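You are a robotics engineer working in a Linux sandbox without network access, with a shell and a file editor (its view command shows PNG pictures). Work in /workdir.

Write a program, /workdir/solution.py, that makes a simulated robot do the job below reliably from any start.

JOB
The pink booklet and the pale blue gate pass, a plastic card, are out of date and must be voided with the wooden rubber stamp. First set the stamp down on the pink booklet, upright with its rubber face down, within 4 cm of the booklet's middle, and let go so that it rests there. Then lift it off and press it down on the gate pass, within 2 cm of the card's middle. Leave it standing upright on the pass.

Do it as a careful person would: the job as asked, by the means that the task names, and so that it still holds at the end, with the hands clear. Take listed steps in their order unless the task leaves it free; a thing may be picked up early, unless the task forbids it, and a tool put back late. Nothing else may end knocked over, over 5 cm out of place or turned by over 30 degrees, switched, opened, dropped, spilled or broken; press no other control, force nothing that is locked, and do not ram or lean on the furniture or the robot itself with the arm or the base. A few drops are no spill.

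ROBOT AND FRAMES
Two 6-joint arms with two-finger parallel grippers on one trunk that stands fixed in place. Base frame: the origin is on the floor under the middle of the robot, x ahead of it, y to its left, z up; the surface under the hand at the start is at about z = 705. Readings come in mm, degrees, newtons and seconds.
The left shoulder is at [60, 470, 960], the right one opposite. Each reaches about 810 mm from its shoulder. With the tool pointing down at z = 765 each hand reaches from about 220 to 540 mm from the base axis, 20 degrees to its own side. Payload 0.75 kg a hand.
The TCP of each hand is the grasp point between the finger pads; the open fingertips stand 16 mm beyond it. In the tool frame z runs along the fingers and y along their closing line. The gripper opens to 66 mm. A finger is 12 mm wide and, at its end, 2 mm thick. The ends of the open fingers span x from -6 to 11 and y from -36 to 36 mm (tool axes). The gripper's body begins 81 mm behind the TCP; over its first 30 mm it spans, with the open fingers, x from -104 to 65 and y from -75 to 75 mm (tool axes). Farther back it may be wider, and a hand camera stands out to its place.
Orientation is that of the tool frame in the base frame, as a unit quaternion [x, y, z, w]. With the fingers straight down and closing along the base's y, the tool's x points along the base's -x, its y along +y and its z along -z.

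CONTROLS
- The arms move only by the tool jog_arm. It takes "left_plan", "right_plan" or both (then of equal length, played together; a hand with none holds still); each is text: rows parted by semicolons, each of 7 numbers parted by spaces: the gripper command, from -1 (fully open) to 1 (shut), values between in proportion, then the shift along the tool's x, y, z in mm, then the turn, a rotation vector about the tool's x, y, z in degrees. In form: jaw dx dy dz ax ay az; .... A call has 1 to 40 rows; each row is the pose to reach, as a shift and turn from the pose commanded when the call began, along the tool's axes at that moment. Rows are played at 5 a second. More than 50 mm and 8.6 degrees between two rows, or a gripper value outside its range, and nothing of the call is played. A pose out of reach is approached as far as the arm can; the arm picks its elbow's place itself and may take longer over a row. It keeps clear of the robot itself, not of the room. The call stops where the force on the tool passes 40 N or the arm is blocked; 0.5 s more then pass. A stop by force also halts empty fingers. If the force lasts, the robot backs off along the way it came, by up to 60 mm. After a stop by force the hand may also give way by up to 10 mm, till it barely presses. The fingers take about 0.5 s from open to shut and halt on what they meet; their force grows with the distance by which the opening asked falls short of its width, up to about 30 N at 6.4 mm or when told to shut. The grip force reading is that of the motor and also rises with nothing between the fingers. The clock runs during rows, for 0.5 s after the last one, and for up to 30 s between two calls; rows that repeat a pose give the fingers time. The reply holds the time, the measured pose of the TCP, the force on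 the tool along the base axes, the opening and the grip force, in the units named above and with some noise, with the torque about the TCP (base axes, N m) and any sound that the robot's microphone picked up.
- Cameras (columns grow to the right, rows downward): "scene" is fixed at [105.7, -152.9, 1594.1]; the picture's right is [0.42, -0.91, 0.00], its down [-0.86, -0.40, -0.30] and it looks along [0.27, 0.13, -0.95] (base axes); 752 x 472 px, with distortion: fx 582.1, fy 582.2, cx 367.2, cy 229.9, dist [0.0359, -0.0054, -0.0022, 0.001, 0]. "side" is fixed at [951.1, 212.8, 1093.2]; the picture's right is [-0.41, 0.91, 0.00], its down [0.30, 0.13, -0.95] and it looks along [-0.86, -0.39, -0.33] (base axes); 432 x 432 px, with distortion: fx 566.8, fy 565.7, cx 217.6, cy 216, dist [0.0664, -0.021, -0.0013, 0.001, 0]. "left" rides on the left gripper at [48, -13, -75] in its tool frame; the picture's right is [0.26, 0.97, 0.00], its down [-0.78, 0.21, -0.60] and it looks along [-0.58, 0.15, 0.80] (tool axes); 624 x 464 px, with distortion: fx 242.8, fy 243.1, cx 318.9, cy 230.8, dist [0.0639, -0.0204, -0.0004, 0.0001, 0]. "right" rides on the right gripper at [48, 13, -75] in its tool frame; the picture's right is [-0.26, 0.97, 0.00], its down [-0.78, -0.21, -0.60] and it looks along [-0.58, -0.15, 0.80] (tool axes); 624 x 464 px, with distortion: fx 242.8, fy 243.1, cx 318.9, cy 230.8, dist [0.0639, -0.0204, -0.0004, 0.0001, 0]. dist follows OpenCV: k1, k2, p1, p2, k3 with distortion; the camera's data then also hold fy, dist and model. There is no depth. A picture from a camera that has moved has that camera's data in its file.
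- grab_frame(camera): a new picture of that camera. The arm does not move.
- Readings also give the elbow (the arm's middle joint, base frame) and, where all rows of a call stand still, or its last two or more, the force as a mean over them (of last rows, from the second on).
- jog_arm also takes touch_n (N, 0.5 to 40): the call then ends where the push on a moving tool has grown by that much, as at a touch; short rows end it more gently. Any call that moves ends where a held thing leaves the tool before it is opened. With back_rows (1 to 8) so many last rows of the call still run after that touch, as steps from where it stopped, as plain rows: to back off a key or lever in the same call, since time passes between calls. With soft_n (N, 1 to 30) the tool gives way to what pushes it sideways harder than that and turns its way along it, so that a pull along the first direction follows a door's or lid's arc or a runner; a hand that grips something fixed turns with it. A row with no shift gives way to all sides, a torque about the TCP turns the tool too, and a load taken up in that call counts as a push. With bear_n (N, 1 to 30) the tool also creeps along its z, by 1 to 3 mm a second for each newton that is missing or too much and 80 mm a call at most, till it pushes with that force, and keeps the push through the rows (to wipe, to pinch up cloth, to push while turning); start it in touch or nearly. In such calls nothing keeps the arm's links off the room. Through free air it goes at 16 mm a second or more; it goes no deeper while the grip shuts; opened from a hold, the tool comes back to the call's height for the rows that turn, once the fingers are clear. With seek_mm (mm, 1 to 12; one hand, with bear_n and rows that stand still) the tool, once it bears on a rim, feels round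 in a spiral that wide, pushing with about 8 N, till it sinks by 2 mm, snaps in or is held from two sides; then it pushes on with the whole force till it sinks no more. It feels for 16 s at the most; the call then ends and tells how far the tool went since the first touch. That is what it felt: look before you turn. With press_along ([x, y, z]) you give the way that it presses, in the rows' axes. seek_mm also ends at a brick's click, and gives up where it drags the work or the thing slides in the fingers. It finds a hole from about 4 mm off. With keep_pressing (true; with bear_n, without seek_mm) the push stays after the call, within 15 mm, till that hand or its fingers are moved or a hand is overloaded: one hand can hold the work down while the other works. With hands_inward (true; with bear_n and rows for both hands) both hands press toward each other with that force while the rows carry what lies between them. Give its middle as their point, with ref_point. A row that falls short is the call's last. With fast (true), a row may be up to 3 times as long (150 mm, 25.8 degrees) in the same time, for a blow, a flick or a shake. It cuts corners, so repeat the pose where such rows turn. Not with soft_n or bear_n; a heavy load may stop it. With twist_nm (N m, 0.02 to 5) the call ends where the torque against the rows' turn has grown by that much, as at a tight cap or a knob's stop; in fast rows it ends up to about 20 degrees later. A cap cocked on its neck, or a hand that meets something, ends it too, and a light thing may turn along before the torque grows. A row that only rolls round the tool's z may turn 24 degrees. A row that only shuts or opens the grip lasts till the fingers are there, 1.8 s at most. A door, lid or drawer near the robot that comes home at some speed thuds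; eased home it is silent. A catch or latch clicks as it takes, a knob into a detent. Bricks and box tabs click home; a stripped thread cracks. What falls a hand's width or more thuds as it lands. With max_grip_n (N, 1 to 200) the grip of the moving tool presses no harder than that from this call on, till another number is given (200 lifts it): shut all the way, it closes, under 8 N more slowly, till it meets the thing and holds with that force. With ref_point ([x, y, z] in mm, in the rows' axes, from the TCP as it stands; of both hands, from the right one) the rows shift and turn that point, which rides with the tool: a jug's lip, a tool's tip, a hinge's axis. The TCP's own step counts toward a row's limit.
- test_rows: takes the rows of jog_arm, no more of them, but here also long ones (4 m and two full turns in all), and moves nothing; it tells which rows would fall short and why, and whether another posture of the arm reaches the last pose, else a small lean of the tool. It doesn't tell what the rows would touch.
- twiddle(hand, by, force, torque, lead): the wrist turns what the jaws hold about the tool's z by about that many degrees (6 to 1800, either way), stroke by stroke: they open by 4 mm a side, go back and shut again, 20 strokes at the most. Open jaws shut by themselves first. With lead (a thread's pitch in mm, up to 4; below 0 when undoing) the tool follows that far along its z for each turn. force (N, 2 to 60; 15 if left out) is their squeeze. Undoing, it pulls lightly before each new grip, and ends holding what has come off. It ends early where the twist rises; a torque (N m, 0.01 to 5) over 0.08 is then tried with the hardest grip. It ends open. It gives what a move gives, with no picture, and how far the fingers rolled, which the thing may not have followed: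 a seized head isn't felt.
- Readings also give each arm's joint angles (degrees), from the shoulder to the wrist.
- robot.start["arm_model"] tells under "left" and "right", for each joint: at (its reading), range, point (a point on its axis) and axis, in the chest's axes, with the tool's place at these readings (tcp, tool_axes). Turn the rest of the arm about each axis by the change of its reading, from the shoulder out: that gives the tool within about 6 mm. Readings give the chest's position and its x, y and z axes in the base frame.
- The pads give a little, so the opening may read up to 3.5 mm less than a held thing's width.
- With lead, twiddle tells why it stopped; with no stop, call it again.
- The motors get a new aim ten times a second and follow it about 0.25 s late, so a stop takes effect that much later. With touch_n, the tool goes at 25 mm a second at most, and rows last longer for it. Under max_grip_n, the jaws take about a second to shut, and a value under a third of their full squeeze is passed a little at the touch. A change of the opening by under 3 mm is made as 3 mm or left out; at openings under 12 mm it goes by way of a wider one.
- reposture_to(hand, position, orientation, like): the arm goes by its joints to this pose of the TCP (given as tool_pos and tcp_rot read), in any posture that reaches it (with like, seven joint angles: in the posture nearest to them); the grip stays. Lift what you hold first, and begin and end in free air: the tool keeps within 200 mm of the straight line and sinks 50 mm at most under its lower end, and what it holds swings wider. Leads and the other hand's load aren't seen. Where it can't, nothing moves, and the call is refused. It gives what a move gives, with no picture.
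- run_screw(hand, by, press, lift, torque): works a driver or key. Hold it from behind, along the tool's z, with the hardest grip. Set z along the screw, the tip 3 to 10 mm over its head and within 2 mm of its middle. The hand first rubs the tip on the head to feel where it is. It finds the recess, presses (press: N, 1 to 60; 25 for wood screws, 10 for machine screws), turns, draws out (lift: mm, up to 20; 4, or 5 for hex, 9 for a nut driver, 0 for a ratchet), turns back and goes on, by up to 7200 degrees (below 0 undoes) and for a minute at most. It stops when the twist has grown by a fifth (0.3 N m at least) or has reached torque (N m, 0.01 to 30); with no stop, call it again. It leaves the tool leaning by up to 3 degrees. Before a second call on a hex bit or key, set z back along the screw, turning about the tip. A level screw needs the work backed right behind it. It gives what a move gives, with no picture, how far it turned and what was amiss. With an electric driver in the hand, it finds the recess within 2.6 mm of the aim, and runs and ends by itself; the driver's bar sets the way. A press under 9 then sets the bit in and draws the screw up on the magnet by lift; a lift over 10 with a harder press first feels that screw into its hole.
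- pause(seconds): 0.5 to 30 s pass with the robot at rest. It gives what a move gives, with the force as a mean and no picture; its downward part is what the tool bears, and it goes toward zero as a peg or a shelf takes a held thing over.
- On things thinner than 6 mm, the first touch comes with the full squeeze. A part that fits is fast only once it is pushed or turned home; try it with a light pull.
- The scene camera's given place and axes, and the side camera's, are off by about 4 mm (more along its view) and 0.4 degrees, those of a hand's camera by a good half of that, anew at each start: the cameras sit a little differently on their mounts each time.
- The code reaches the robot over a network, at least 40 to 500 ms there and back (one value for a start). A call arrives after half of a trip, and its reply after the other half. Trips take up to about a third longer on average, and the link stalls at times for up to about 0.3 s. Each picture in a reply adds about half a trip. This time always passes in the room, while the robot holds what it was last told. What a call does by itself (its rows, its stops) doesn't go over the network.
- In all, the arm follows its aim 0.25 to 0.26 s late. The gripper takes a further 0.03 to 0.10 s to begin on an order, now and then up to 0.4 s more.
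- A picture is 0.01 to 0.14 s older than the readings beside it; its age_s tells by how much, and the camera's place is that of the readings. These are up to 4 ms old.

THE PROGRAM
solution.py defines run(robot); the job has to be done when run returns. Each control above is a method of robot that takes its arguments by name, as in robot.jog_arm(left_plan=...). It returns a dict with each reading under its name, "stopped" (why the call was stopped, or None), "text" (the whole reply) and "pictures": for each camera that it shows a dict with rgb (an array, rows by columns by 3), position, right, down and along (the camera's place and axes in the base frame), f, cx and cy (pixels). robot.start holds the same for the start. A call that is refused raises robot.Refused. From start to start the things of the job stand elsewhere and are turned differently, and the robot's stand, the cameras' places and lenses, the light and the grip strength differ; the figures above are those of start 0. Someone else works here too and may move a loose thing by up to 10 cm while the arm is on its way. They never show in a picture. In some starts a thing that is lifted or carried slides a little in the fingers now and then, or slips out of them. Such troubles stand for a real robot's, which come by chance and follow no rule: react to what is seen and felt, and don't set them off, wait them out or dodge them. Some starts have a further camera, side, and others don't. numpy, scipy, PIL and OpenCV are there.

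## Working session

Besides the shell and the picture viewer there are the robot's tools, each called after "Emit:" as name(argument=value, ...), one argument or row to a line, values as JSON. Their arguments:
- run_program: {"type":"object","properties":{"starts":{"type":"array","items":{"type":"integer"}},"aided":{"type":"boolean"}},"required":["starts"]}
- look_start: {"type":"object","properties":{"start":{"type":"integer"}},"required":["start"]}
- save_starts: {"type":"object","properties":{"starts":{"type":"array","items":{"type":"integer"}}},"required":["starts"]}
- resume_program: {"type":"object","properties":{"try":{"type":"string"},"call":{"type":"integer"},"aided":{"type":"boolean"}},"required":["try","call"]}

Start 0 reads:
clock: 0.0
left_tool_pos: [347.4, 66.0, 992.1]
left_tcp_rot: [0.0, 1.0, 0.005, -0.003]
left_ft_force: [-0.8, 1.0, -0.8]
left_torque: [-0.02, 0.0, 0.01]
left_finger_gap: 66.0
left_grasp_force: 0.1
left_joint angles: [54.5, 29.2, 0.0, 61.0, 0.1, 90.5, 54.5]
left_elbow: [175.0, 308.0, 1192.7]
right_tool_pos: [345.9, -282.1, 941.0]
right_tcp_rot: [-0.002, 1.0, -0.003, -0.003]
right_ft_force: [0.3, -1.3, -0.3]
right_torque: [0.01, -0.03, -0.01]
right_finger_gap: 66.0
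right_grasp_force: 0.2
right_joint angles: [33.3, 1.6, 0.0, 111.5, 0.0, 67.4, 33.2]
right_elbow: [117.0, -433.0, 1258.0]
chest position: [0.0, 0.0, 960.0]
chest axes: [[1.0, 0.0, 0.0], [0.0, 1.0, 0.0], [0.0, 0.0, 1.0]]
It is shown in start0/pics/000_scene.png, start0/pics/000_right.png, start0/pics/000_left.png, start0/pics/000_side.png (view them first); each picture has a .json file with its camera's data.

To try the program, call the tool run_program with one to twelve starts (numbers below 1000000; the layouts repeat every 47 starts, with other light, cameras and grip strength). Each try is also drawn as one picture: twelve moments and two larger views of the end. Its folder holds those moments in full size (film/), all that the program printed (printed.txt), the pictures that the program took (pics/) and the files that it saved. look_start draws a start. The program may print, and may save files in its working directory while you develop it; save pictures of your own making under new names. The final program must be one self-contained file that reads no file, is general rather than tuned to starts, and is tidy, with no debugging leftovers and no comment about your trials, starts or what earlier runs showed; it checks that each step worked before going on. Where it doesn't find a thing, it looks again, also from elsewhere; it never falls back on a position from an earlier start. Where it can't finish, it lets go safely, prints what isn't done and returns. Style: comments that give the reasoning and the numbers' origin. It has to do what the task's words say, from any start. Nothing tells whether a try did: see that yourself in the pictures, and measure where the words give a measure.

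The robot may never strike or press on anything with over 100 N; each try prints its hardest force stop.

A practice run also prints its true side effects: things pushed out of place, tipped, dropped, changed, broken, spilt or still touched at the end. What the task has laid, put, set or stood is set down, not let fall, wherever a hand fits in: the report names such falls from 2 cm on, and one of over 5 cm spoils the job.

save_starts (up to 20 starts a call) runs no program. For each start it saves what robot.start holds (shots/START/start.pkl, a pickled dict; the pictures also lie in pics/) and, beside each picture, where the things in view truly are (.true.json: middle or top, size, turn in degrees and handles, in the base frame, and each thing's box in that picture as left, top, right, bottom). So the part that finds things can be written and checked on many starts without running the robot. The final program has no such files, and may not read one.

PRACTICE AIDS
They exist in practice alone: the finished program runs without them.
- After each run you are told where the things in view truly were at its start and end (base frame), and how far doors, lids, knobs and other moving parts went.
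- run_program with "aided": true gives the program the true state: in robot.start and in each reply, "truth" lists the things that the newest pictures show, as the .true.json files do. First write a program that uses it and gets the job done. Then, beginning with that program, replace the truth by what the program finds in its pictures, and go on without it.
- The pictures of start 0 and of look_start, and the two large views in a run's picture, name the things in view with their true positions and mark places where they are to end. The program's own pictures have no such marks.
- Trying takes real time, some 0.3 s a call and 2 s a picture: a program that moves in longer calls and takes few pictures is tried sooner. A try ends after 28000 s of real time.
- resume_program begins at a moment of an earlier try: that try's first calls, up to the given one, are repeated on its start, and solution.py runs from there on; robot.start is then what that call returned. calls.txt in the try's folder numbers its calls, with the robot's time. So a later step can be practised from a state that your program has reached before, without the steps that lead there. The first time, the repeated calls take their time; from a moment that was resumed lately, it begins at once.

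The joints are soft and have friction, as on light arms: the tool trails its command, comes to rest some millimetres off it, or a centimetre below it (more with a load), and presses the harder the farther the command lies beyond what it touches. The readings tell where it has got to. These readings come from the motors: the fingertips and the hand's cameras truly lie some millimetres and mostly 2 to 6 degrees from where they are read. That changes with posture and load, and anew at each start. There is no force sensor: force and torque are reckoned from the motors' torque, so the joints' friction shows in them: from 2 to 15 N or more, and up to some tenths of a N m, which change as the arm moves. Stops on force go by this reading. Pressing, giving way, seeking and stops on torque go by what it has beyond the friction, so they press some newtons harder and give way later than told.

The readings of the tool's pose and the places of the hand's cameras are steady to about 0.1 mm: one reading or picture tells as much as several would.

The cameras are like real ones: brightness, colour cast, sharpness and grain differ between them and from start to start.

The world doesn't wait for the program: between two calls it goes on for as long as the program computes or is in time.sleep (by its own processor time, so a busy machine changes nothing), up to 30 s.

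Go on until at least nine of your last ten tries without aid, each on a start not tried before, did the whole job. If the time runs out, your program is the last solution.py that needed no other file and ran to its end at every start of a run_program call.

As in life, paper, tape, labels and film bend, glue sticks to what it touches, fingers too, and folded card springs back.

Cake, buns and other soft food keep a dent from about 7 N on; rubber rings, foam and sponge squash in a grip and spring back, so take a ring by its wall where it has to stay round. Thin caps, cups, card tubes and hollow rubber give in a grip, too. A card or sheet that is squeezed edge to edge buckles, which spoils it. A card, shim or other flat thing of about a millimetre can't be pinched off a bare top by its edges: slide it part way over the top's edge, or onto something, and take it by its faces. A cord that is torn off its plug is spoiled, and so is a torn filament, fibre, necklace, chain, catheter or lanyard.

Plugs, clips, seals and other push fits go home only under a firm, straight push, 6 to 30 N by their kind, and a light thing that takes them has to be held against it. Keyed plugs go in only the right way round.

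```bash
cd /workdir; ls -laR . | head -50; for f in start0/pics/*.json; do echo $f; cat $f; echo; done; nproc; python3 -V; python3 -c "import cv2, scipy, numpy; print(cv2.__version__, scipy.__version__, numpy.__version__)"
```

```text
.:
total 16
drwxr-xr-x  4 agent agent 4096 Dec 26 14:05 .
drwxr-xr-x 22 root  root  4096 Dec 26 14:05 ..
drwxr-xr-x  2 agent agent 4096 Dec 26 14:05 pics
drwxr-xr-x  3 agent agent 4096 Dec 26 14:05 start0

./pics:
total 8
drwxr-xr-x 2 agent agent 4096 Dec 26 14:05 .
drwxr-xr-x 4 agent agent 4096 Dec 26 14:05 ..

./start0:
total 12
drwxr-xr-x 3 agent agent 4096 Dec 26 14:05 .
drwxr-xr-x 4 agent agent 4096 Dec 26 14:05 ..
drwxr-xr-x 2 agent agent 4096 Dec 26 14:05 pics

./start0/pics:
total 1552
drwxr-xr-x 2 agent agent   4096 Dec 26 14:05 .
drwxr-xr-x 3 agent agent   4096 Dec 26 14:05 ..
-rw-r--r-- 1 agent agent    274 Jan  1  1970 000_left.json
-rw-r--r-- 1 agent agent 424490 Jan  1  1970 000_left.png
-rw-r--r-- 1 agent agent    278 Jan  1  1970 000_right.json
-rw-r--r-- 1 agent agent 401121 Jan  1  1970 000_right.png
-rw-r--r-- 1 agent agent    274 Jan  1  1970 000_scene.json
-rw-r--r-- 1 agent agent 442206 Jan  1  1970 000_scene.png
-rw-r--r-- 1 agent agent    272 Jan  1  1970 000_side.json
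-rw-r--r-- 1 agent agent 294400 Jan  1  1970 000_side.png
start0/pics/000_left.json
{"position": [300.8, 52.5, 1068.0], "right": [-0.2565, 0.9664, 0.0129], "down": [0.7802, 0.1992, 0.5929], "along": [0.5705, 0.1622, -0.8051], "f": 242.8, "cx": 318.9, "cy": 230.8, "fy": 243.1, "dist": [0.0639, -0.0204, -0.0004, 0.0001, 0], "model": "radial", "age_s": 0.028}
start0/pics/000_right.json
{"position": [299.0, -269.4, 1016.8], "right": [0.2526, 0.9675, -0.0053], "down": [0.7803, -0.2004, 0.5925], "along": [0.5722, -0.1538, -0.8056], "f": 242.8, "cx": 318.9, "cy": 230.8, "fy": 243.1, "dist": [0.0639, -0.0204, -0.0004, 0.0001, 0], "model": "radial", "age_s": 0.025}
start0/pics/000_scene.json
{"position": [105.7, -152.9, 1594.1], "right": [0.4207, -0.9072, 0.0], "down": [-0.8648, -0.401, -0.3021], "along": [0.2741, 0.1271, -0.9533], "f": 582.1, "cx": 367.2, "cy": 229.9, "fy": 582.2, "dist": [0.0359, -0.0054, -0.0022, 0.001, 0], "model": "radial", "age_s": 0.048}
start0/pics/000_side.json
{"position": [951.1, 212.8, 1093.2], "right": [-0.4076, 0.9131, 0.0], "down": [0.2979, 0.133, -0.9453], "along": [-0.8632, -0.3853, -0.3263], "f": 566.8, "cx": 217.6, "cy": 216.0, "fy": 565.7, "dist": [0.0664, -0.021, -0.0013, 0.001, 0], "model": "radial", "age_s": 0.052}
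2
Python 3.13.15
4.12.0 1.16.1 2.3.5
```

View /workdir/start0/pics/000_scene.png

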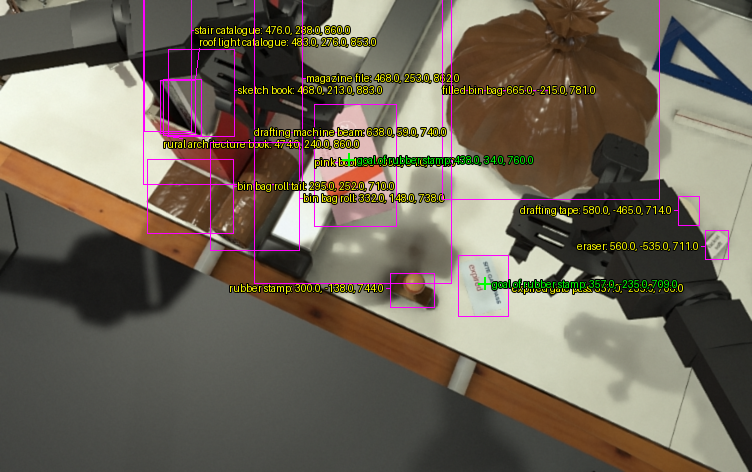

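View /workdir/start0/pics/000_right.png

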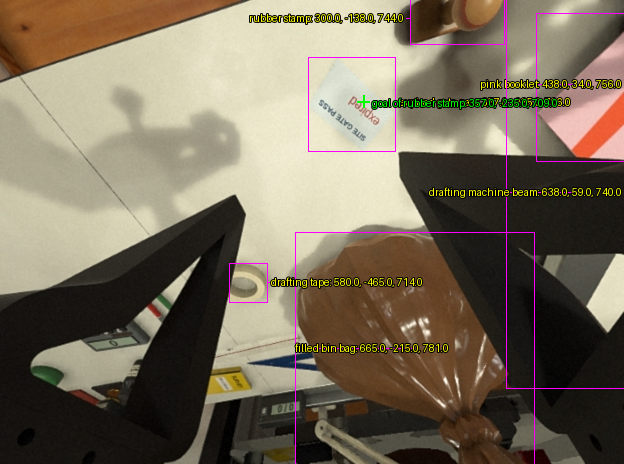

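View /workdir/start0/pics/000_left.png

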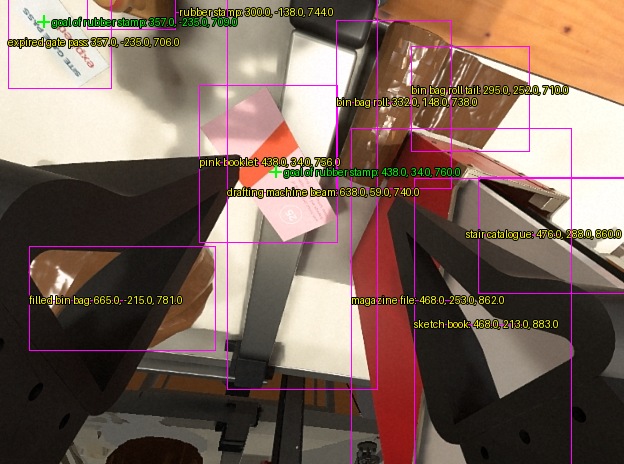

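View /workdir/start0/pics/000_side.png

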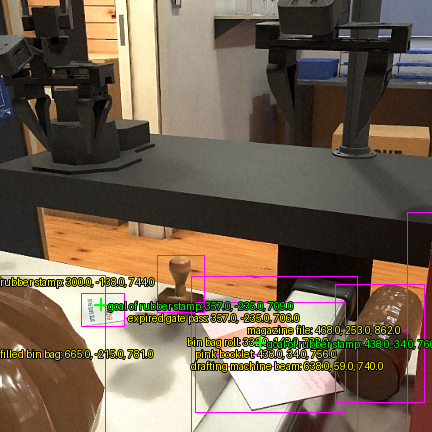

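Emit:
save_starts(
  starts=[0,1,2,3,4,5,6,7,8,9,10,11,12,13,14,15,16,17,18,19],
)

```text
shots/0: start.pkl, pics/000_scene.true.json, pics/000_right.true.json, pics/000_left.true.json, pics/000_side.true.json
shots/1: start.pkl, pics/000_scene.true.json, pics/000_right.true.json, pics/000_left.true.json, pics/000_side.true.json
shots/2: start.pkl, pics/000_scene.true.json, pics/000_right.true.json, pics/000_left.true.json, pics/000_side.true.json
shots/3: start.pkl, pics/000_scene.true.json, pics/000_right.true.json, pics/000_left.true.json, pics/000_side.true.json
shots/4: start.pkl, pics/000_scene.true.json, pics/000_right.true.json, pics/000_left.true.json, pics/000_side.true.json
shots/5: start.pkl, pics/000_scene.true.json, pics/000_right.true.json, pics/000_left.true.json, pics/000_side.true.json
shots/6: start.pkl, pics/000_scene.true.json, pics/000_right.true.json, pics/000_left.true.json, pics/000_side.true.json
shots/7: start.pkl, pics/000_scene.true.json, pics/000_right.true.json, pics/000_left.true.json, pics/000_side.true.json
shots/8: start.pkl, pics/000_scene.true.json, pics/000_right.true.json, pics/000_left.true.json, pics/000_side.true.json
shots/9: start.pkl, pics/000_scene.true.json, pics/000_right.true.json, pics/000_left.true.json, pics/000_side.true.json
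shots/10: start.pkl, pics/000_scene.true.json, pics/000_right.true.json, pics/000_left.true.json, pics/000_side.true.json
shots/11: start.pkl, pics/000_scene.true.json, pics/000_right.true.json, pics/000_left.true.json, pics/000_side.true.json
shots/12: start.pkl, pics/000_scene.true.json, pics/000_right.true.json, pics/000_left.true.json, pics/000_side.true.json
shots/13: start.pkl, pics/000_scene.true.json, pics/000_right.true.json, pics/000_left.true.json, pics/000_side.true.json
shots/14: start.pkl, pics/000_scene.true.json, pics/000_right.true.json, pics/000_left.true.json, pics/000_side.true.json
shots/15: start.pkl, pics/000_scene.true.json, pics/000_right.true.json, pics/000_left.true.json, pics/000_side.true.json
shots/16: start.pkl, pics/000_scene.true.json, pics/000_right.true.json, pics/000_left.true.json, pics/000_side.true.json
shots/17: start.pkl, pics/000_scene.true.json, pics/000_right.true.json, pics/000_left.true.json, pics/000_side.true.json
shots/18: start.pkl, pics/000_scene.true.json, pics/000_right.true.json, pics/000_left.true.json, pics/000_side.true.json
shots/19: start.pkl, pics/000_scene.true.json, pics/000_right.true.json, pics/000_left.true.json, pics/000_side.true.json
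```

```bash
cd /workdir; ls -R shots/0; cat shots/0/pics/000_scene.true.json; python3 -c "
import pickle
d=pickle.load(open('shots/0/start.pkl','rb'))
for k,v in d.items():
    if k=='pictures':
        for c,p in v.items(): print(c,{a:(b if a!='rgb' else b.shape) for a,b in p.items()})
    else: print(k,repr(v))
"
```

```text
shots/0:
pics
start.pkl

shots/0/pics:
000_left.json
000_left.png
000_left.true.json
000_right.json
000_right.png
000_right.true.json
000_scene.json
000_scene.png
000_scene.true.json
000_side.json
000_side.png
000_side.true.json
{"time_s": 0.0, "things": [{"name": "rubber stamp", "centre": [300.0, -138.0, 744.0], "size": [62.0, 32.0, 78.0], "yaw": -90.0, "tilt": 0, "foot_top_z": [705.0, 783.0], "handles": [[300.0, -138.0, 766.0]], "box": [390, 273, 434, 307]}, {"name": "pink booklet", "centre": [438.0, 34.0, 756.0], "size": [190.0, 95.0, 2.0], "yaw": -138.0, "tilt": 0, "foot_top_z": [755.0, 757.0], "box": [314, 104, 396, 226]}, {"name": "expired gate pass", "centre": [357.0, -235.0, 706.0], "size": [86.0, 54.0, 1.0], "yaw": -140.0, "tilt": 0, "foot_top_z": [705.0, 706.0], "box": [458, 255, 508, 316]}, {"name": "sketch book", "centre": [468.0, 213.0, 883.0], "size": [11.0, 238.0, 350.0], "yaw": -91.0, "tilt": 0, "foot_top_z": [708.0, 1058.0], "box": [168, 49, 234, 136]}, {"name": "rural architecture book", "centre": [474.0, 240.0, 860.0], "size": [14.0, 228.0, 305.0], "yaw": -91.0, "tilt": 0, "foot_top_z": [708.0, 1013.0], "box": [163, 79, 201, 135]}, {"name": "bin bag roll", "centre": [332.0, 148.0, 738.0], "size": [66.0, 160.0, 67.0], "yaw": -93.0, "tilt": 0, "foot_top_z": [705.0, 772.0], "box": [210, 142, 299, 250]}, {"name": "roof light catalogue", "centre": [483.0, 276.0, 853.0], "size": [12.0, 210.0, 290.0], "yaw": -91.0, "tilt": 0, "foot_top_z":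 [708.0, 998.0], "box": [160, 80, 195, 133]}, {"name": "stair catalogue", "centre": [476.0, 288.0, 860.0], "size": [8.0, 225.0, 305.0], "yaw": -91.0, "tilt": 0, "foot_top_z": [708.0, 1013.0], "box": [144, -17, 191, 131]}, {"name": "magazine file", "centre": [468.0, 253.0, 862.0], "size": [105.0, 250.0, 315.0], "yaw": -91.0, "tilt": 0, "foot_top_z": [705.0, 1020.0], "box": [143, -17, 302, 184]}, {"name": "bin bag roll tail", "centre": [295.0, 252.0, 710.0], "corners": [[340.0, 312.0, 705.0], [255.0, 317.0, 705.0], [249.0, 197.0, 710.0], [334.0, 192.0, 708.0]], "top_z": 722.0, "own_corners": [[255.0, 317.0, 705.0], [249.0, 197.0, 710.0], [334.0, 192.0, 708.0], [340.0, 312.0, 705.0]], "lies_open": 0.96, "box": [147, 159, 233, 233]}, {"name": "filled bin bag", "centre": [665.0, -215.0, 781.0], "corners": [[801.0, -273.0, 753.0], [703.0, -50.0, 781.0], [514.0, -213.0, 754.0], [620.0, -378.0, 742.0]], "top_z": 967.0, "box": [442, -18, 659, 199]}, {"name": "drafting tape", "centre": [580.0, -465.0, 714.0], "size": [76.0, 76.0, 19.0], "yaw": -90.0, "tilt": 0, "foot_top_z": [705.0, 724.0], "box": [678, 196, 699, 225]}, {"name": "drafting machine beam", "centre": [638.0, 59.0, 740.0], "handles": [[258.0, 60.0, 741.0]], "moves": "slides", "axis": [0.0, -1.0, 0.0], "now": 0.0, "shut_open": [-420.0, 20.0], "box": [254, -16, 451, 283]}, {"name": "eraser", "centre": [560.0, -535.0, 711.0], "size": [62.0, 22.0, 12.0], "yaw": -20.0, "tilt": 0, "foot_top_z": [705.0, 717.0], "box": [705, 230, 728, 259]}]}stopped None
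text 'clock: 0.0\nleft_tool_pos: [347.4, 66.0, 992.1]\nleft_tcp_rot: [0.0, 1.0, 0.005, -0.003]\nleft_ft_force: [-0.8, 1.0, -0.8]\nleft_torque: [-0.02, 0.0, 0.01]\nleft_finger_gap: 66.0\nleft_grasp_force: 0.1\nleft_joint angles: [54.5, 29.2, 0.0, 61.0, 0.1, 90.5, 54.5]\nleft_elbow: [175.0, 308.0, 1192.7]\nright_tool_pos: [345.9, -282.1, 941.0]\nright_tcp_rot: [-0.002, 1.0, -0.003, -0.003]\nright_ft_force: [0.3, -1.3, -0.3]\nright_torque: [0.01, -0.03, -0.01]\nright_finger_gap: 66.0\nright_grasp_force: 0.2\nright_joint angles: [33.3, 1.6, 0.0, 111.5, 0.0, 67.4, 33.2]\nright_elbow: [117.0, -433.0, 1258.0]\nchest position: [0.0, 0.0, 960.0]\nchest axes: [[1.0, 0.0, 0.0], [0.0, 1.0, 0.0], [0.0, 0.0, 1.0]]'
clock 0.0
left_tool_pos [347.4, 66.0, 992.1]
left_tcp_rot [0.0, 1.0, 0.005, -0.003]
left_ft_force [-0.8, 1.0, -0.8]
left_torque [-0.02, 0.0, 0.01]
left_finger_gap 66.0
left_grasp_force 0.1
left_joint angles [54.5, 29.2, 0.0, 61.0, 0.1, 90.5, 54.5]
left_elbow [175.0, 308.0, 1192.7]
right_tool_pos [345.9, -282.1, 941.0]
right_tcp_rot [-0.002, 1.0, -0.003, -0.003]
right_ft_force [0.3, -1.3, -0.3]
right_torque [0.01, -0.03, -0.01]
right_finger_gap 66.0
right_grasp_force 0.2
right_joint angles [33.3, 1.6, 0.0, 111.5, 0.0, 67.4, 33.2]
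right_elbow [117.0, -433.0, 1258.0]
chest position [0.0, 0.0, 960.0]
chest axes [[1.0, 0.0, 0.0], [0.0, 1.0, 0.0], [0.0, 0.0, 1.0]]
scene {'position': array([ 105.7, -152.9, 1594.1]), 'right': array([ 0.4207, -0.9072,  0.    ]), 'down': array([-0.8648, -0.401 , -0.3021]), 'along': array([ 0.2741,  0.1271, -0.9533]), 'f': 582.1, 'cx': 367.2, 'cy': 229.9, 'fy': 582.2, 'dist': array([ 0.0359, -0.0054, -0.0022,  0.001 ,  0.    ]), 'model': 'radial', 'age_s': 0.048, 'rgb': (472, 752, 3)}
right {'position': array([ 299. , -269.4, 1016.8]), 'right': array([ 0.2526,  0.9675, -0.0053]), 'down': array([ 0.7803, -0.2004,  0.5925]), 'along': array([ 0.5722, -0.1538, -0.8056]), 'f': 242.8, 'cx': 318.9, 'cy': 230.8, 'fy': 243.1, 'dist': array([ 0.0639, -0.0204, -0.0004,  0.0001,  0.    ]), 'model': 'radial', 'age_s': 0.025, 'rgb': (464, 624, 3)}
left {'position': array([ 300.8,   52.5, 1068. ]), 'right': array([-0.2565,  0.9664,  0.0129]), 'down': array([0.7802, 0.1992, 0.5929]), 'along': array([ 0.5705,  0.1622, -0.8051]), 'f': 242.8, 'cx': 318.9, 'cy': 230.8, 'fy': 243.1, 'dist': array([ 0.0639, -0.0204, -0.0004,  0.0001,  0.    ]), 'model': 'radial', 'age_s': 0.028, 'rgb': (464, 624, 3)}
side {'position': array([ 951.1,  212.8, 1093.2]), 'right': array([-0.4076,  0.9131,  0.    ]), 'down': array([ 0.2979,  0.133 , -0.9453]), 'along': array([-0.8632, -0.3853, -0.3263]), 'f': 566.8, 'cx': 217.6, 'cy': 216.0, 'fy': 565.7, 'dist': array([ 0.0664, -0.021 , -0.0013,  0.001 ,  0.    ]), 'model': 'radial', 'age_s': 0.052, 'rgb': (432, 432, 3)}
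arm_model {'left': {'at': [54.53, 29.2, 0.0, 61.01, 0.06, 90.54, 54.48], 'range': [[-175.0, 175.0], [-104.0, 70.0], [0.0, 0.0], [2.0, 178.0], [-175.0, 175.0], [-105.0, 126.0], [-175.0, 175.0]], 'point': [[60.0, 470.0, -48.0], [60.0, 470.0, 0.0], [60.0, 470.0, 0.0], [175.1, 308.5, 232.8], [291.1, 145.6, 232.1], [349.1, 64.1, 231.7], [348.3, 65.2, 127.0]], 'axis': [[0.0, 0.0, -1.0], [0.8144, 0.5802, 0.0], [0.0, 0.0, 0.0], [0.8144, 0.5802, 0.0], [-0.5802, 0.8144, 0.0037], [0.8144, 0.5802, -0.0011], [0.0085, -0.0101, 0.9999]], 'slides': [False, False, False, False, False, False, False], 'tcp': [347.5, 66.1, 32.0], 'tool_axes': [[-1.0, 0.0, 0.0077], [0.0001, 0.9999, 0.0101], [-0.0077, 0.0101, -0.9999]]}, 'right': {'at': [33.35, 1.61, 0.0, 111.46, -0.03, 67.44, 33.16], 'range': [[-175.0, 175.0], [-104.0, 70.0], [0.0, 0.0], [2.0, 178.0], [-175.0, 175.0], [-105.0, 126.0], [-175.0, 175.0]], 'point': [[60.0, -470.0, -48.1], [60.0, -470.0, 0.0], [60.0, -470.0, 0.0], [116.8, -432.6, 298.2], [270.5, -331.5, 219.8], [347.3, -280.9, 180.6], [346.6, -281.5, 75.9]], 'axis': [[0.0, 0.0, 1.0], [-0.5497, 0.8353, 0.0], [0.0, 0.0, 0.0], [-0.5497, 0.8353, 0.0], [0.7685, 0.5058, -0.3919], [-0.5499, 0.8352, -0.0005], [-0.0072, -0.0054, -1.0]], 'slides': [False, False, False, False, False, False, False], 'tcp': [345.9, -282.0, -19.1], 'tool_axes': [[-1.0, -0.0027, 0.0064], [-0.0027, 1.0, -0.0054], [-0.0064, -0.0054, -1.0]]}}
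```

Emit:
save_starts(
  starts=[20,21,22,23,24,25,26,27,28,29,30,31,32,33,34,35,36,37,38,39],
)

```text
shots/20: start.pkl, pics/000_scene.true.json, pics/000_right.true.json, pics/000_left.true.json, pics/000_side.true.json
shots/21: start.pkl, pics/000_scene.true.json, pics/000_right.true.json, pics/000_left.true.json, pics/000_side.true.json
shots/22: start.pkl, pics/000_scene.true.json, pics/000_right.true.json, pics/000_left.true.json, pics/000_side.true.json
shots/23: start.pkl, pics/000_scene.true.json, pics/000_right.true.json, pics/000_left.true.json, pics/000_side.true.json
shots/24: start.pkl, pics/000_scene.true.json, pics/000_right.true.json, pics/000_left.true.json, pics/000_side.true.json
shots/25: start.pkl, pics/000_scene.true.json, pics/000_right.true.json, pics/000_left.true.json, pics/000_side.true.json
shots/26: start.pkl, pics/000_scene.true.json, pics/000_right.true.json, pics/000_left.true.json, pics/000_side.true.json
start 27: the simulator could not run this start; take another
shots/28: start.pkl, pics/000_scene.true.json, pics/000_right.true.json, pics/000_left.true.json, pics/000_side.true.json
shots/29: start.pkl, pics/000_scene.true.json, pics/000_right.true.json, pics/000_left.true.json, pics/000_side.true.json
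shots/30: start.pkl, pics/000_scene.true.json, pics/000_right.true.json, pics/000_left.true.json, pics/000_side.true.json
shots/31: start.pkl, pics/000_scene.true.json, pics/000_right.true.json, pics/000_left.true.json, pics/000_side.true.json
shots/32: start.pkl, pics/000_scene.true.json, pics/000_right.true.json, pics/000_left.true.json, pics/000_side.true.json
shots/33: start.pkl, pics/000_scene.true.json, pics/000_right.true.json, pics/000_left.true.json, pics/000_side.true.json
shots/34: start.pkl, pics/000_scene.true.json, pics/000_right.true.json, pics/000_left.true.json, pics/000_side.true.json
shots/35: start.pkl, pics/000_scene.true.json, pics/000_right.true.json, pics/000_left.true.json, pics/000_side.true.json
shots/36: start.pkl, pics/000_scene.true.json, pics/000_right.true.json, pics/000_left.true.json, pics/000_side.true.json
shots/37: start.pkl, pics/000_scene.true.json, pics/000_right.true.json, pics/000_left.true.json, pics/000_side.true.json
shots/38: start.pkl, pics/000_scene.true.json, pics/000_right.true.json, pics/000_left.true.json, pics/000_side.true.json
shots/39: start.pkl, pics/000_scene.true.json, pics/000_right.true.json, pics/000_left.true.json, pics/000_side.true.json
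```

```bash
cd /workdir; mkdir -p dev; cat > dev/mont.py <<'E'
import pickle,sys,cv2,numpy as np
def load(s): return pickle.load(open(f'/workdir/shots/{s}/start.pkl','rb'))
def mont(ims,cols,path):
    h=max(i.shape[0] for i in ims);w=max(i.shape[1] for i in ims)
    rows=(len(ims)+cols-1)//cols
    M=np.zeros((rows*h,cols*w,3),np.uint8)
    for k,i in enumerate(ims):
        M[k//cols*h:k//cols*h+i.shape[0],k%cols*w:k%cols*w+i.shape[1]]=i
    cv2.imwrite(path,M[:,:,::-1])
if __name__=='__main__':
    cam=sys.argv[1];ss=list(map(int,sys.argv[3:]))
    ims=[]
    for s in ss:
        d=load(s)
        if cam not in d['pictures']: continue
        im=d['pictures'][cam]['rgb'].copy()
        cv2.putText(im,str(s),(5,25),0,0.9,(255,255,0),2)
        ims.append(im)
    mont(ims,3,sys.argv[2])
E
python3 dev/mont.py scene dev/m1.png 0 1 2 3 4 5 6 7 8; python3 dev/mont.py scene dev/m2.png 9 10 11 12 13 14 15 16 17
python3 - <<'E'
import json,pickle,numpy as np
for s in range(40):
    d=pickle.load(open(f'shots/{s}/start.pkl','rb'))
    T={}
    for c in d['pictures']:
        for t in json.load(open(f'shots/{s}/pics/000_{c}.true.json'))['things']:
            T.setdefault(t['name'],dict(t,cams=''))['cams']+=c[:2]+' '
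    print(s,d['pictures']['scene']['position'],d['pictures']['scene']['rgb'].shape,d['left_tool_pos'],d['right_tool_pos'])
    for n in ['rubber stamp','pink booklet','expired gate pass']:
        t=T.get(n)
        if t: print('    ',n,t['centre'],t['size'],t['yaw'],t['tilt'],t['cams'])
        else: print('    ',n,'NONE', list(T))
E
```

```text
0 [ 105.7 -152.9 1594.1] (472, 752, 3) [347.4, 66.0, 992.1] [345.9, -282.1, 941.0]
     rubber stamp [300.0, -138.0, 744.0] [62.0, 32.0, 78.0] -90.0 0 sc ri le si 
     pink booklet [438.0, 34.0, 756.0] [190.0, 95.0, 2.0] -138.0 0 sc ri le si 
     expired gate pass [357.0, -235.0, 706.0] [86.0, 54.0, 1.0] -140.0 0 sc ri le si 
1 [ 186.5  -89.9 1642.3] (472, 752, 3) [335.2, 113.5, 1035.9] [375.8, -255.9, 1009.8]
     rubber stamp [277.0, -47.0, 744.0] [62.0, 32.0, 78.0] -90.0 0 sc ri le si 
     pink booklet [438.0, 84.0, 756.0] [190.0, 95.0, 2.0] -138.0 0 sc ri le si 
     expired gate pass [453.0, -148.0, 706.0] [86.0, 54.0, 1.0] -21.0 0 sc ri le si 
2 [ 346.2   83.7 1600.2] (472, 752, 3) [331.8, 124.8, 1026.4] [372.4, -189.8, 979.4]
     rubber stamp [411.0, -104.0, 744.0] [62.0, 32.0, 78.0] -90.0 0 sc ri le si 
     pink booklet [488.0, 84.0, 756.0] [190.0, 95.0, 2.0] -138.0 0 sc ri le si 
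     expired gate pass [500.0, -70.0, 706.0] [86.0, 54.0, 1.0] -145.0 0 sc ri le si 
3 [ 166.8 -280.6 1574.4] (472, 752, 3) [290.1, -7.4, 1043.5] [339.0, -317.8, 942.7]
     rubber stamp [376.0, -192.0, 744.0] [62.0, 32.0, 78.0] -90.0 0 sc ri le si 
     pink booklet [388.0, 34.0, 756.0] [190.0, 95.0, 2.0] -138.0 0 sc ri le si 
     expired gate pass [309.0, -215.0, 706.0] [86.0, 54.0, 1.0] 1.0 0 sc ri le si 
4 [ 273.3  109.3 1601.5] (472, 752, 3) [392.2, 143.2, 949.4] [366.7, -201.1, 983.0]
     rubber stamp [491.0, -59.0, 744.0] [62.0, 32.0, 78.0] -90.0 0 sc ri le si 
     pink booklet [488.0, 84.0, 756.0] [190.0, 95.0, 2.0] -138.0 0 sc ri le si 
     expired gate pass [446.0, -195.0, 706.0] [86.0, 54.0, 1.0] -117.0 0 sc ri le si 
5 [ 658.1 -361.8 1937.9] (472, 752, 3) [347.3, 69.6, 1000.5] [404.9, -312.4, 938.0]
     rubber stamp [431.0, -111.0, 744.0] [62.0, 32.0, 78.0] -90.0 0 sc ri le si 
     pink booklet [488.0, 34.0, 756.0] [190.0, 95.0, 2.0] -138.0 0 sc ri le si 
     expired gate pass [494.0, -266.0, 706.0] [86.0, 54.0, 1.0] -148.0 0 sc ri le si 
6 [ 148.5  -66.1 1574.6] (472, 752, 3) [401.5, 111.0, 934.7] [351.6, -226.6, 963.6]
     rubber stamp [491.0, -112.0, 744.0] [62.0, 32.0, 78.0] -90.0 0 sc ri le si 
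     pink booklet [438.0, 84.0, 756.0] [190.0, 95.0, 2.0] -138.0 0 sc ri le si 
     expired gate pass [328.0, -60.0, 706.0] [86.0, 54.0, 1.0] -179.0 0 sc ri le si 
7 [ 373.1  -52.2 1606.4] (472, 752, 3) [401.4, 117.6, 942.6] [327.9, -133.4, 1005.1]
     rubber stamp [379.0, -79.0, 744.0] [62.0, 32.0, 78.0] -90.0 0 sc ri le si 
     pink booklet [438.0, 84.0, 756.0] [190.0, 95.0, 2.0] -138.0 0 sc ri le si 
     expired gate pass [461.0, -53.0, 706.0] [86.0, 54.0, 1.0] 47.0 0 sc ri le si 
8 [ 308.1 -108.1 1577.5] (472, 752, 3) [370.5, 192.6, 949.7] [392.6, -142.5, 963.6]
     rubber stamp [390.0, -123.0, 744.0] [62.0, 32.0, 78.0] -90.0 0 sc ri le si 
     pink booklet [438.0, 134.0, 756.0] [190.0, 95.0, 2.0] -138.0 0 sc ri le si 
     expired gate pass [332.0, 10.0, 706.0] [86.0, 54.0, 1.0] -116.0 0 sc ri le si 
9 [ 246.2 -256.2 1628. ] (472, 752, 3) [352.6, 31.9, 987.2] [424.1, -409.2, 994.6]
     rubber stamp [461.0, -172.0, 744.0] [62.0, 32.0, 78.0] -90.0 0 sc ri le si 
     pink booklet [438.0, 34.0, 756.0] [190.0, 95.0, 2.0] -138.0 0 sc ri le si 
     expired gate pass [385.0, -258.0, 706.0] [86.0, 54.0, 1.0] 132.0 0 sc ri le si 
10 [ 542.8  149.6 1639.7] (472, 752, 3) [339.8, 100.3, 1017.2] [321.0, -149.9, 1043.1]
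     rubber stamp [350.0, -141.0, 744.0] [62.0, 32.0, 78.0] -90.0 0 sc ri le si 
     pink booklet [488.0, 134.0, 756.0] [190.0, 95.0, 2.0] -138.0 0 sc ri le si 
     expired gate pass [497.0, -164.0, 706.0] [86.0, 54.0, 1.0] -120.0 0 sc ri le si 
11 [  61.1  -49.7 1550.8] (472, 752, 3) [326.3, 138.3, 995.6] [458.7, -276.8, 961.2]
     rubber stamp [378.0, -139.0, 744.0] [62.0, 32.0, 78.0] -90.0 0 sc ri le si 
     pink booklet [438.0, 84.0, 756.0] [190.0, 95.0, 2.0] -138.0 0 sc ri le si 
     expired gate pass [400.0, -16.0, 706.0] [86.0, 54.0, 1.0] 48.0 0 sc ri le si 
12 [  84.2  -37.3 1561.2] (472, 752, 3) [389.9, 152.0, 960.6] [377.7, -179.1, 986.1]
     rubber stamp [345.0, -105.0, 744.0] [62.0, 32.0, 78.0] -90.0 0 sc ri le si 
     pink booklet [488.0, 84.0, 756.0] [190.0, 95.0, 2.0] -138.0 0 sc ri le si 
     expired gate pass [490.0, -24.0, 706.0] [86.0, 54.0, 1.0] 164.0 0 sc ri le si 
13 [  99.3 -180.4 1592. ] (472, 752, 3) [402.5, 110.9, 934.2] [425.4, -360.4, 952.4]
     rubber stamp [452.0, -182.0, 744.0] [62.0, 32.0, 78.0] -90.0 0 sc ri le si 
     pink booklet [438.0, 84.0, 756.0] [190.0, 95.0, 2.0] -138.0 0 sc ri le si 
     expired gate pass [347.0, -152.0, 706.0] [86.0, 54.0, 1.0] 113.0 0 sc ri le si 
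14 [ 323.5 -139.5 1578.3] (472, 752, 3) [338.4, 105.1, 1014.7] [366.2, -202.2, 1007.1]
     rubber stamp [326.0, -170.0, 744.0] [62.0, 32.0, 78.0] -90.0 0 sc ri le si 
     pink booklet [388.0, 84.0, 756.0] [190.0, 95.0, 2.0] -138.0 0 sc ri le si 
     expired gate pass [279.0, -63.0, 706.0] [86.0, 54.0, 1.0] -136.0 0 sc ri le si 
15 [ 422.3 -243.1 1947.4] (472, 752, 3) [343.7, 87.7, 1025.5] [323.9, -143.3, 1023.7]
     rubber stamp [346.0, -19.0, 744.0] [62.0, 32.0, 78.0] -90.0 0 sc ri le si 
     pink booklet [488.0, 84.0, 756.0] [190.0, 95.0, 2.0] -138.0 0 sc ri le si 
     expired gate pass [407.0, -183.0, 706.0] [86.0, 54.0, 1.0] 20.0 0 sc ri le si 
16 [  78.9  -93.5 1574.6] (472, 752, 3) [330.6, 125.5, 1002.0] [379.3, -175.3, 940.7]
     rubber stamp [312.0, -141.0, 744.0] [62.0, 32.0, 78.0] -90.0 0 sc ri le si 
     pink booklet [438.0, 84.0, 756.0] [190.0, 95.0, 2.0] -138.0 0 sc ri le si 
     expired gate pass [455.0, -77.0, 706.0] [86.0, 54.0, 1.0] -84.0 0 sc ri le si 
17 [ 445.  -117.5 1609.9] (472, 752, 3) [289.8, -7.0, 1042.8] [334.8, -331.0, 1044.2]
     rubber stamp [351.0, -282.0, 744.0] [62.0, 32.0, 78.0] -90.0 0 sc ri le si 
     pink booklet [488.0, 34.0, 756.0] [190.0, 95.0, 2.0] -138.0 0 sc ri le si 
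     expired gate pass [455.0, -225.0, 706.0] [86.0, 54.0, 1.0] -179.0 0 sc ri le si 
18 [ 610.5 -204.8 1906.4] (472, 752, 3) [347.2, 71.1, 1010.1] [415.0, -277.4, 1020.9]
     rubber stamp [434.0, -195.0, 744.0] [62.0, 32.0, 78.0] -90.0 0 sc ri le si 
     pink booklet [438.0, 34.0, 756.0] [190.0, 95.0, 2.0] -138.0 0 sc ri le si 
     expired gate pass [438.0, -77.0, 706.0] [86.0, 54.0, 1.0] 137.0 0 sc ri le si 
19 [ 136.  -262.2 1566.6] (472, 752, 3) [285.7, 45.8, 1043.4] [475.3, -295.3, 973.2]
     rubber stamp [335.0, -205.0, 744.0] [62.0, 32.0, 78.0] -90.0 0 sc ri le si 
     pink booklet [438.0, 34.0, 756.0] [190.0, 95.0, 2.0] -138.0 0 sc ri le si 
     expired gate pass [440.0, -94.0, 706.0] [86.0, 54.0, 1.0] 47.0 0 sc ri le si 
20 [ 122.6  -88.1 1566. ] (472, 752, 3) [412.2, 70.1, 945.8] [372.2, -190.6, 992.5]
     rubber stamp [381.0, -199.0, 744.0] [62.0, 32.0, 78.0] -90.0 0 sc ri le si 
     pink booklet [488.0, 84.0, 756.0] [190.0, 95.0, 2.0] -138.0 0 sc ri le si 
     expired gate pass [407.0, -72.0, 706.0] [86.0, 54.0, 1.0] 118.0 0 sc ri le si 
21 [ 470.3   47.  1572. ] (472, 752, 3) [318.6, 153.8, 1028.3] [381.5, -170.9, 994.2]
     rubber stamp [359.0, -105.0, 744.0] [62.0, 32.0, 78.0] -90.0 0 sc ri le si 
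     pink booklet [438.0, 84.0, 756.0] [190.0, 95.0, 2.0] -138.0 0 sc ri le si 
     expired gate pass [340.0, -10.0, 706.0] [86.0, 54.0, 1.0] -5.0 0 sc ri le si 
22 [ 259.8 -128.9 1637.9] (472, 752, 3) [343.5, 87.8, 1001.2] [402.4, -237.2, 1026.6]
     rubber stamp [325.0, -63.0, 744.0] [62.0, 32.0, 78.0] -90.0 0 sc ri le si 
     pink booklet [438.0, 84.0, 756.0] [190.0, 95.0, 2.0] -138.0 0 sc ri le si 
     expired gate pass [407.0, -218.0, 706.0] [86.0, 54.0, 1.0] -98.0 0 sc ri le si 
23 [ -42.9  -79.8 1904.9] (472, 752, 3) [411.5, 69.3, 939.0] [369.9, -291.4, 1001.7]
     rubber stamp [311.0, -217.0, 744.0] [62.0, 32.0, 78.0] -90.0 0 sc ri le si 
     pink booklet [438.0, 84.0, 756.0] [190.0, 95.0, 2.0] -138.0 0 sc ri le si 
     expired gate pass [387.0, -183.0, 706.0] [86.0, 54.0, 1.0] 61.0 0 sc ri le si 
24 [ 544.8   -5.6 1620.4] (472, 752, 3) [340.1, 100.1, 1041.6] [372.4, -190.6, 964.9]
     rubber stamp [357.0, -36.0, 744.0] [62.0, 32.0, 78.0] -90.0 0 sc ri le si 
     pink booklet [488.0, 84.0, 756.0] [190.0, 95.0, 2.0] -138.0 0 sc ri le si 
     expired gate pass [439.0, -214.0, 706.0] [86.0, 54.0, 1.0] 153.0 0 sc ri le si 
25 [  57.6 -190.9 1860.6] (472, 752, 3) [328.7, 129.3, 1001.1] [384.8, -163.8, 960.3]
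     rubber stamp [438.0, -71.0, 744.0] [62.0, 32.0, 78.0] -90.0 0 sc ri le si 
     pink booklet [388.0, 134.0, 756.0] [190.0, 95.0, 2.0] -138.0 0 sc ri le si 
     expired gate pass [355.0, -8.0, 706.0] [86.0, 54.0, 1.0] 94.0 0 sc ri le si 
26 [ 172.6  -13.5 1616.9] (472, 752, 3) [393.0, 141.0, 973.9] [371.9, -190.3, 949.9]
     rubber stamp [262.0, -60.0, 744.0] [62.0, 32.0, 78.0] -90.0 0 sc ri le si 
     pink booklet [438.0, 84.0, 756.0] [190.0, 95.0, 2.0] -138.0 0 sc ri le si 
     expired gate pass [412.0, -76.0, 706.0] [86.0, 54.0, 1.0] -42.0 0 sc ri le si Traceback (most recent call last):
  File "<stdin>", line 3, in <module>
FileNotFoundError: [Errno 2] No such file or directory: 'shots/27/start.pkl'
```

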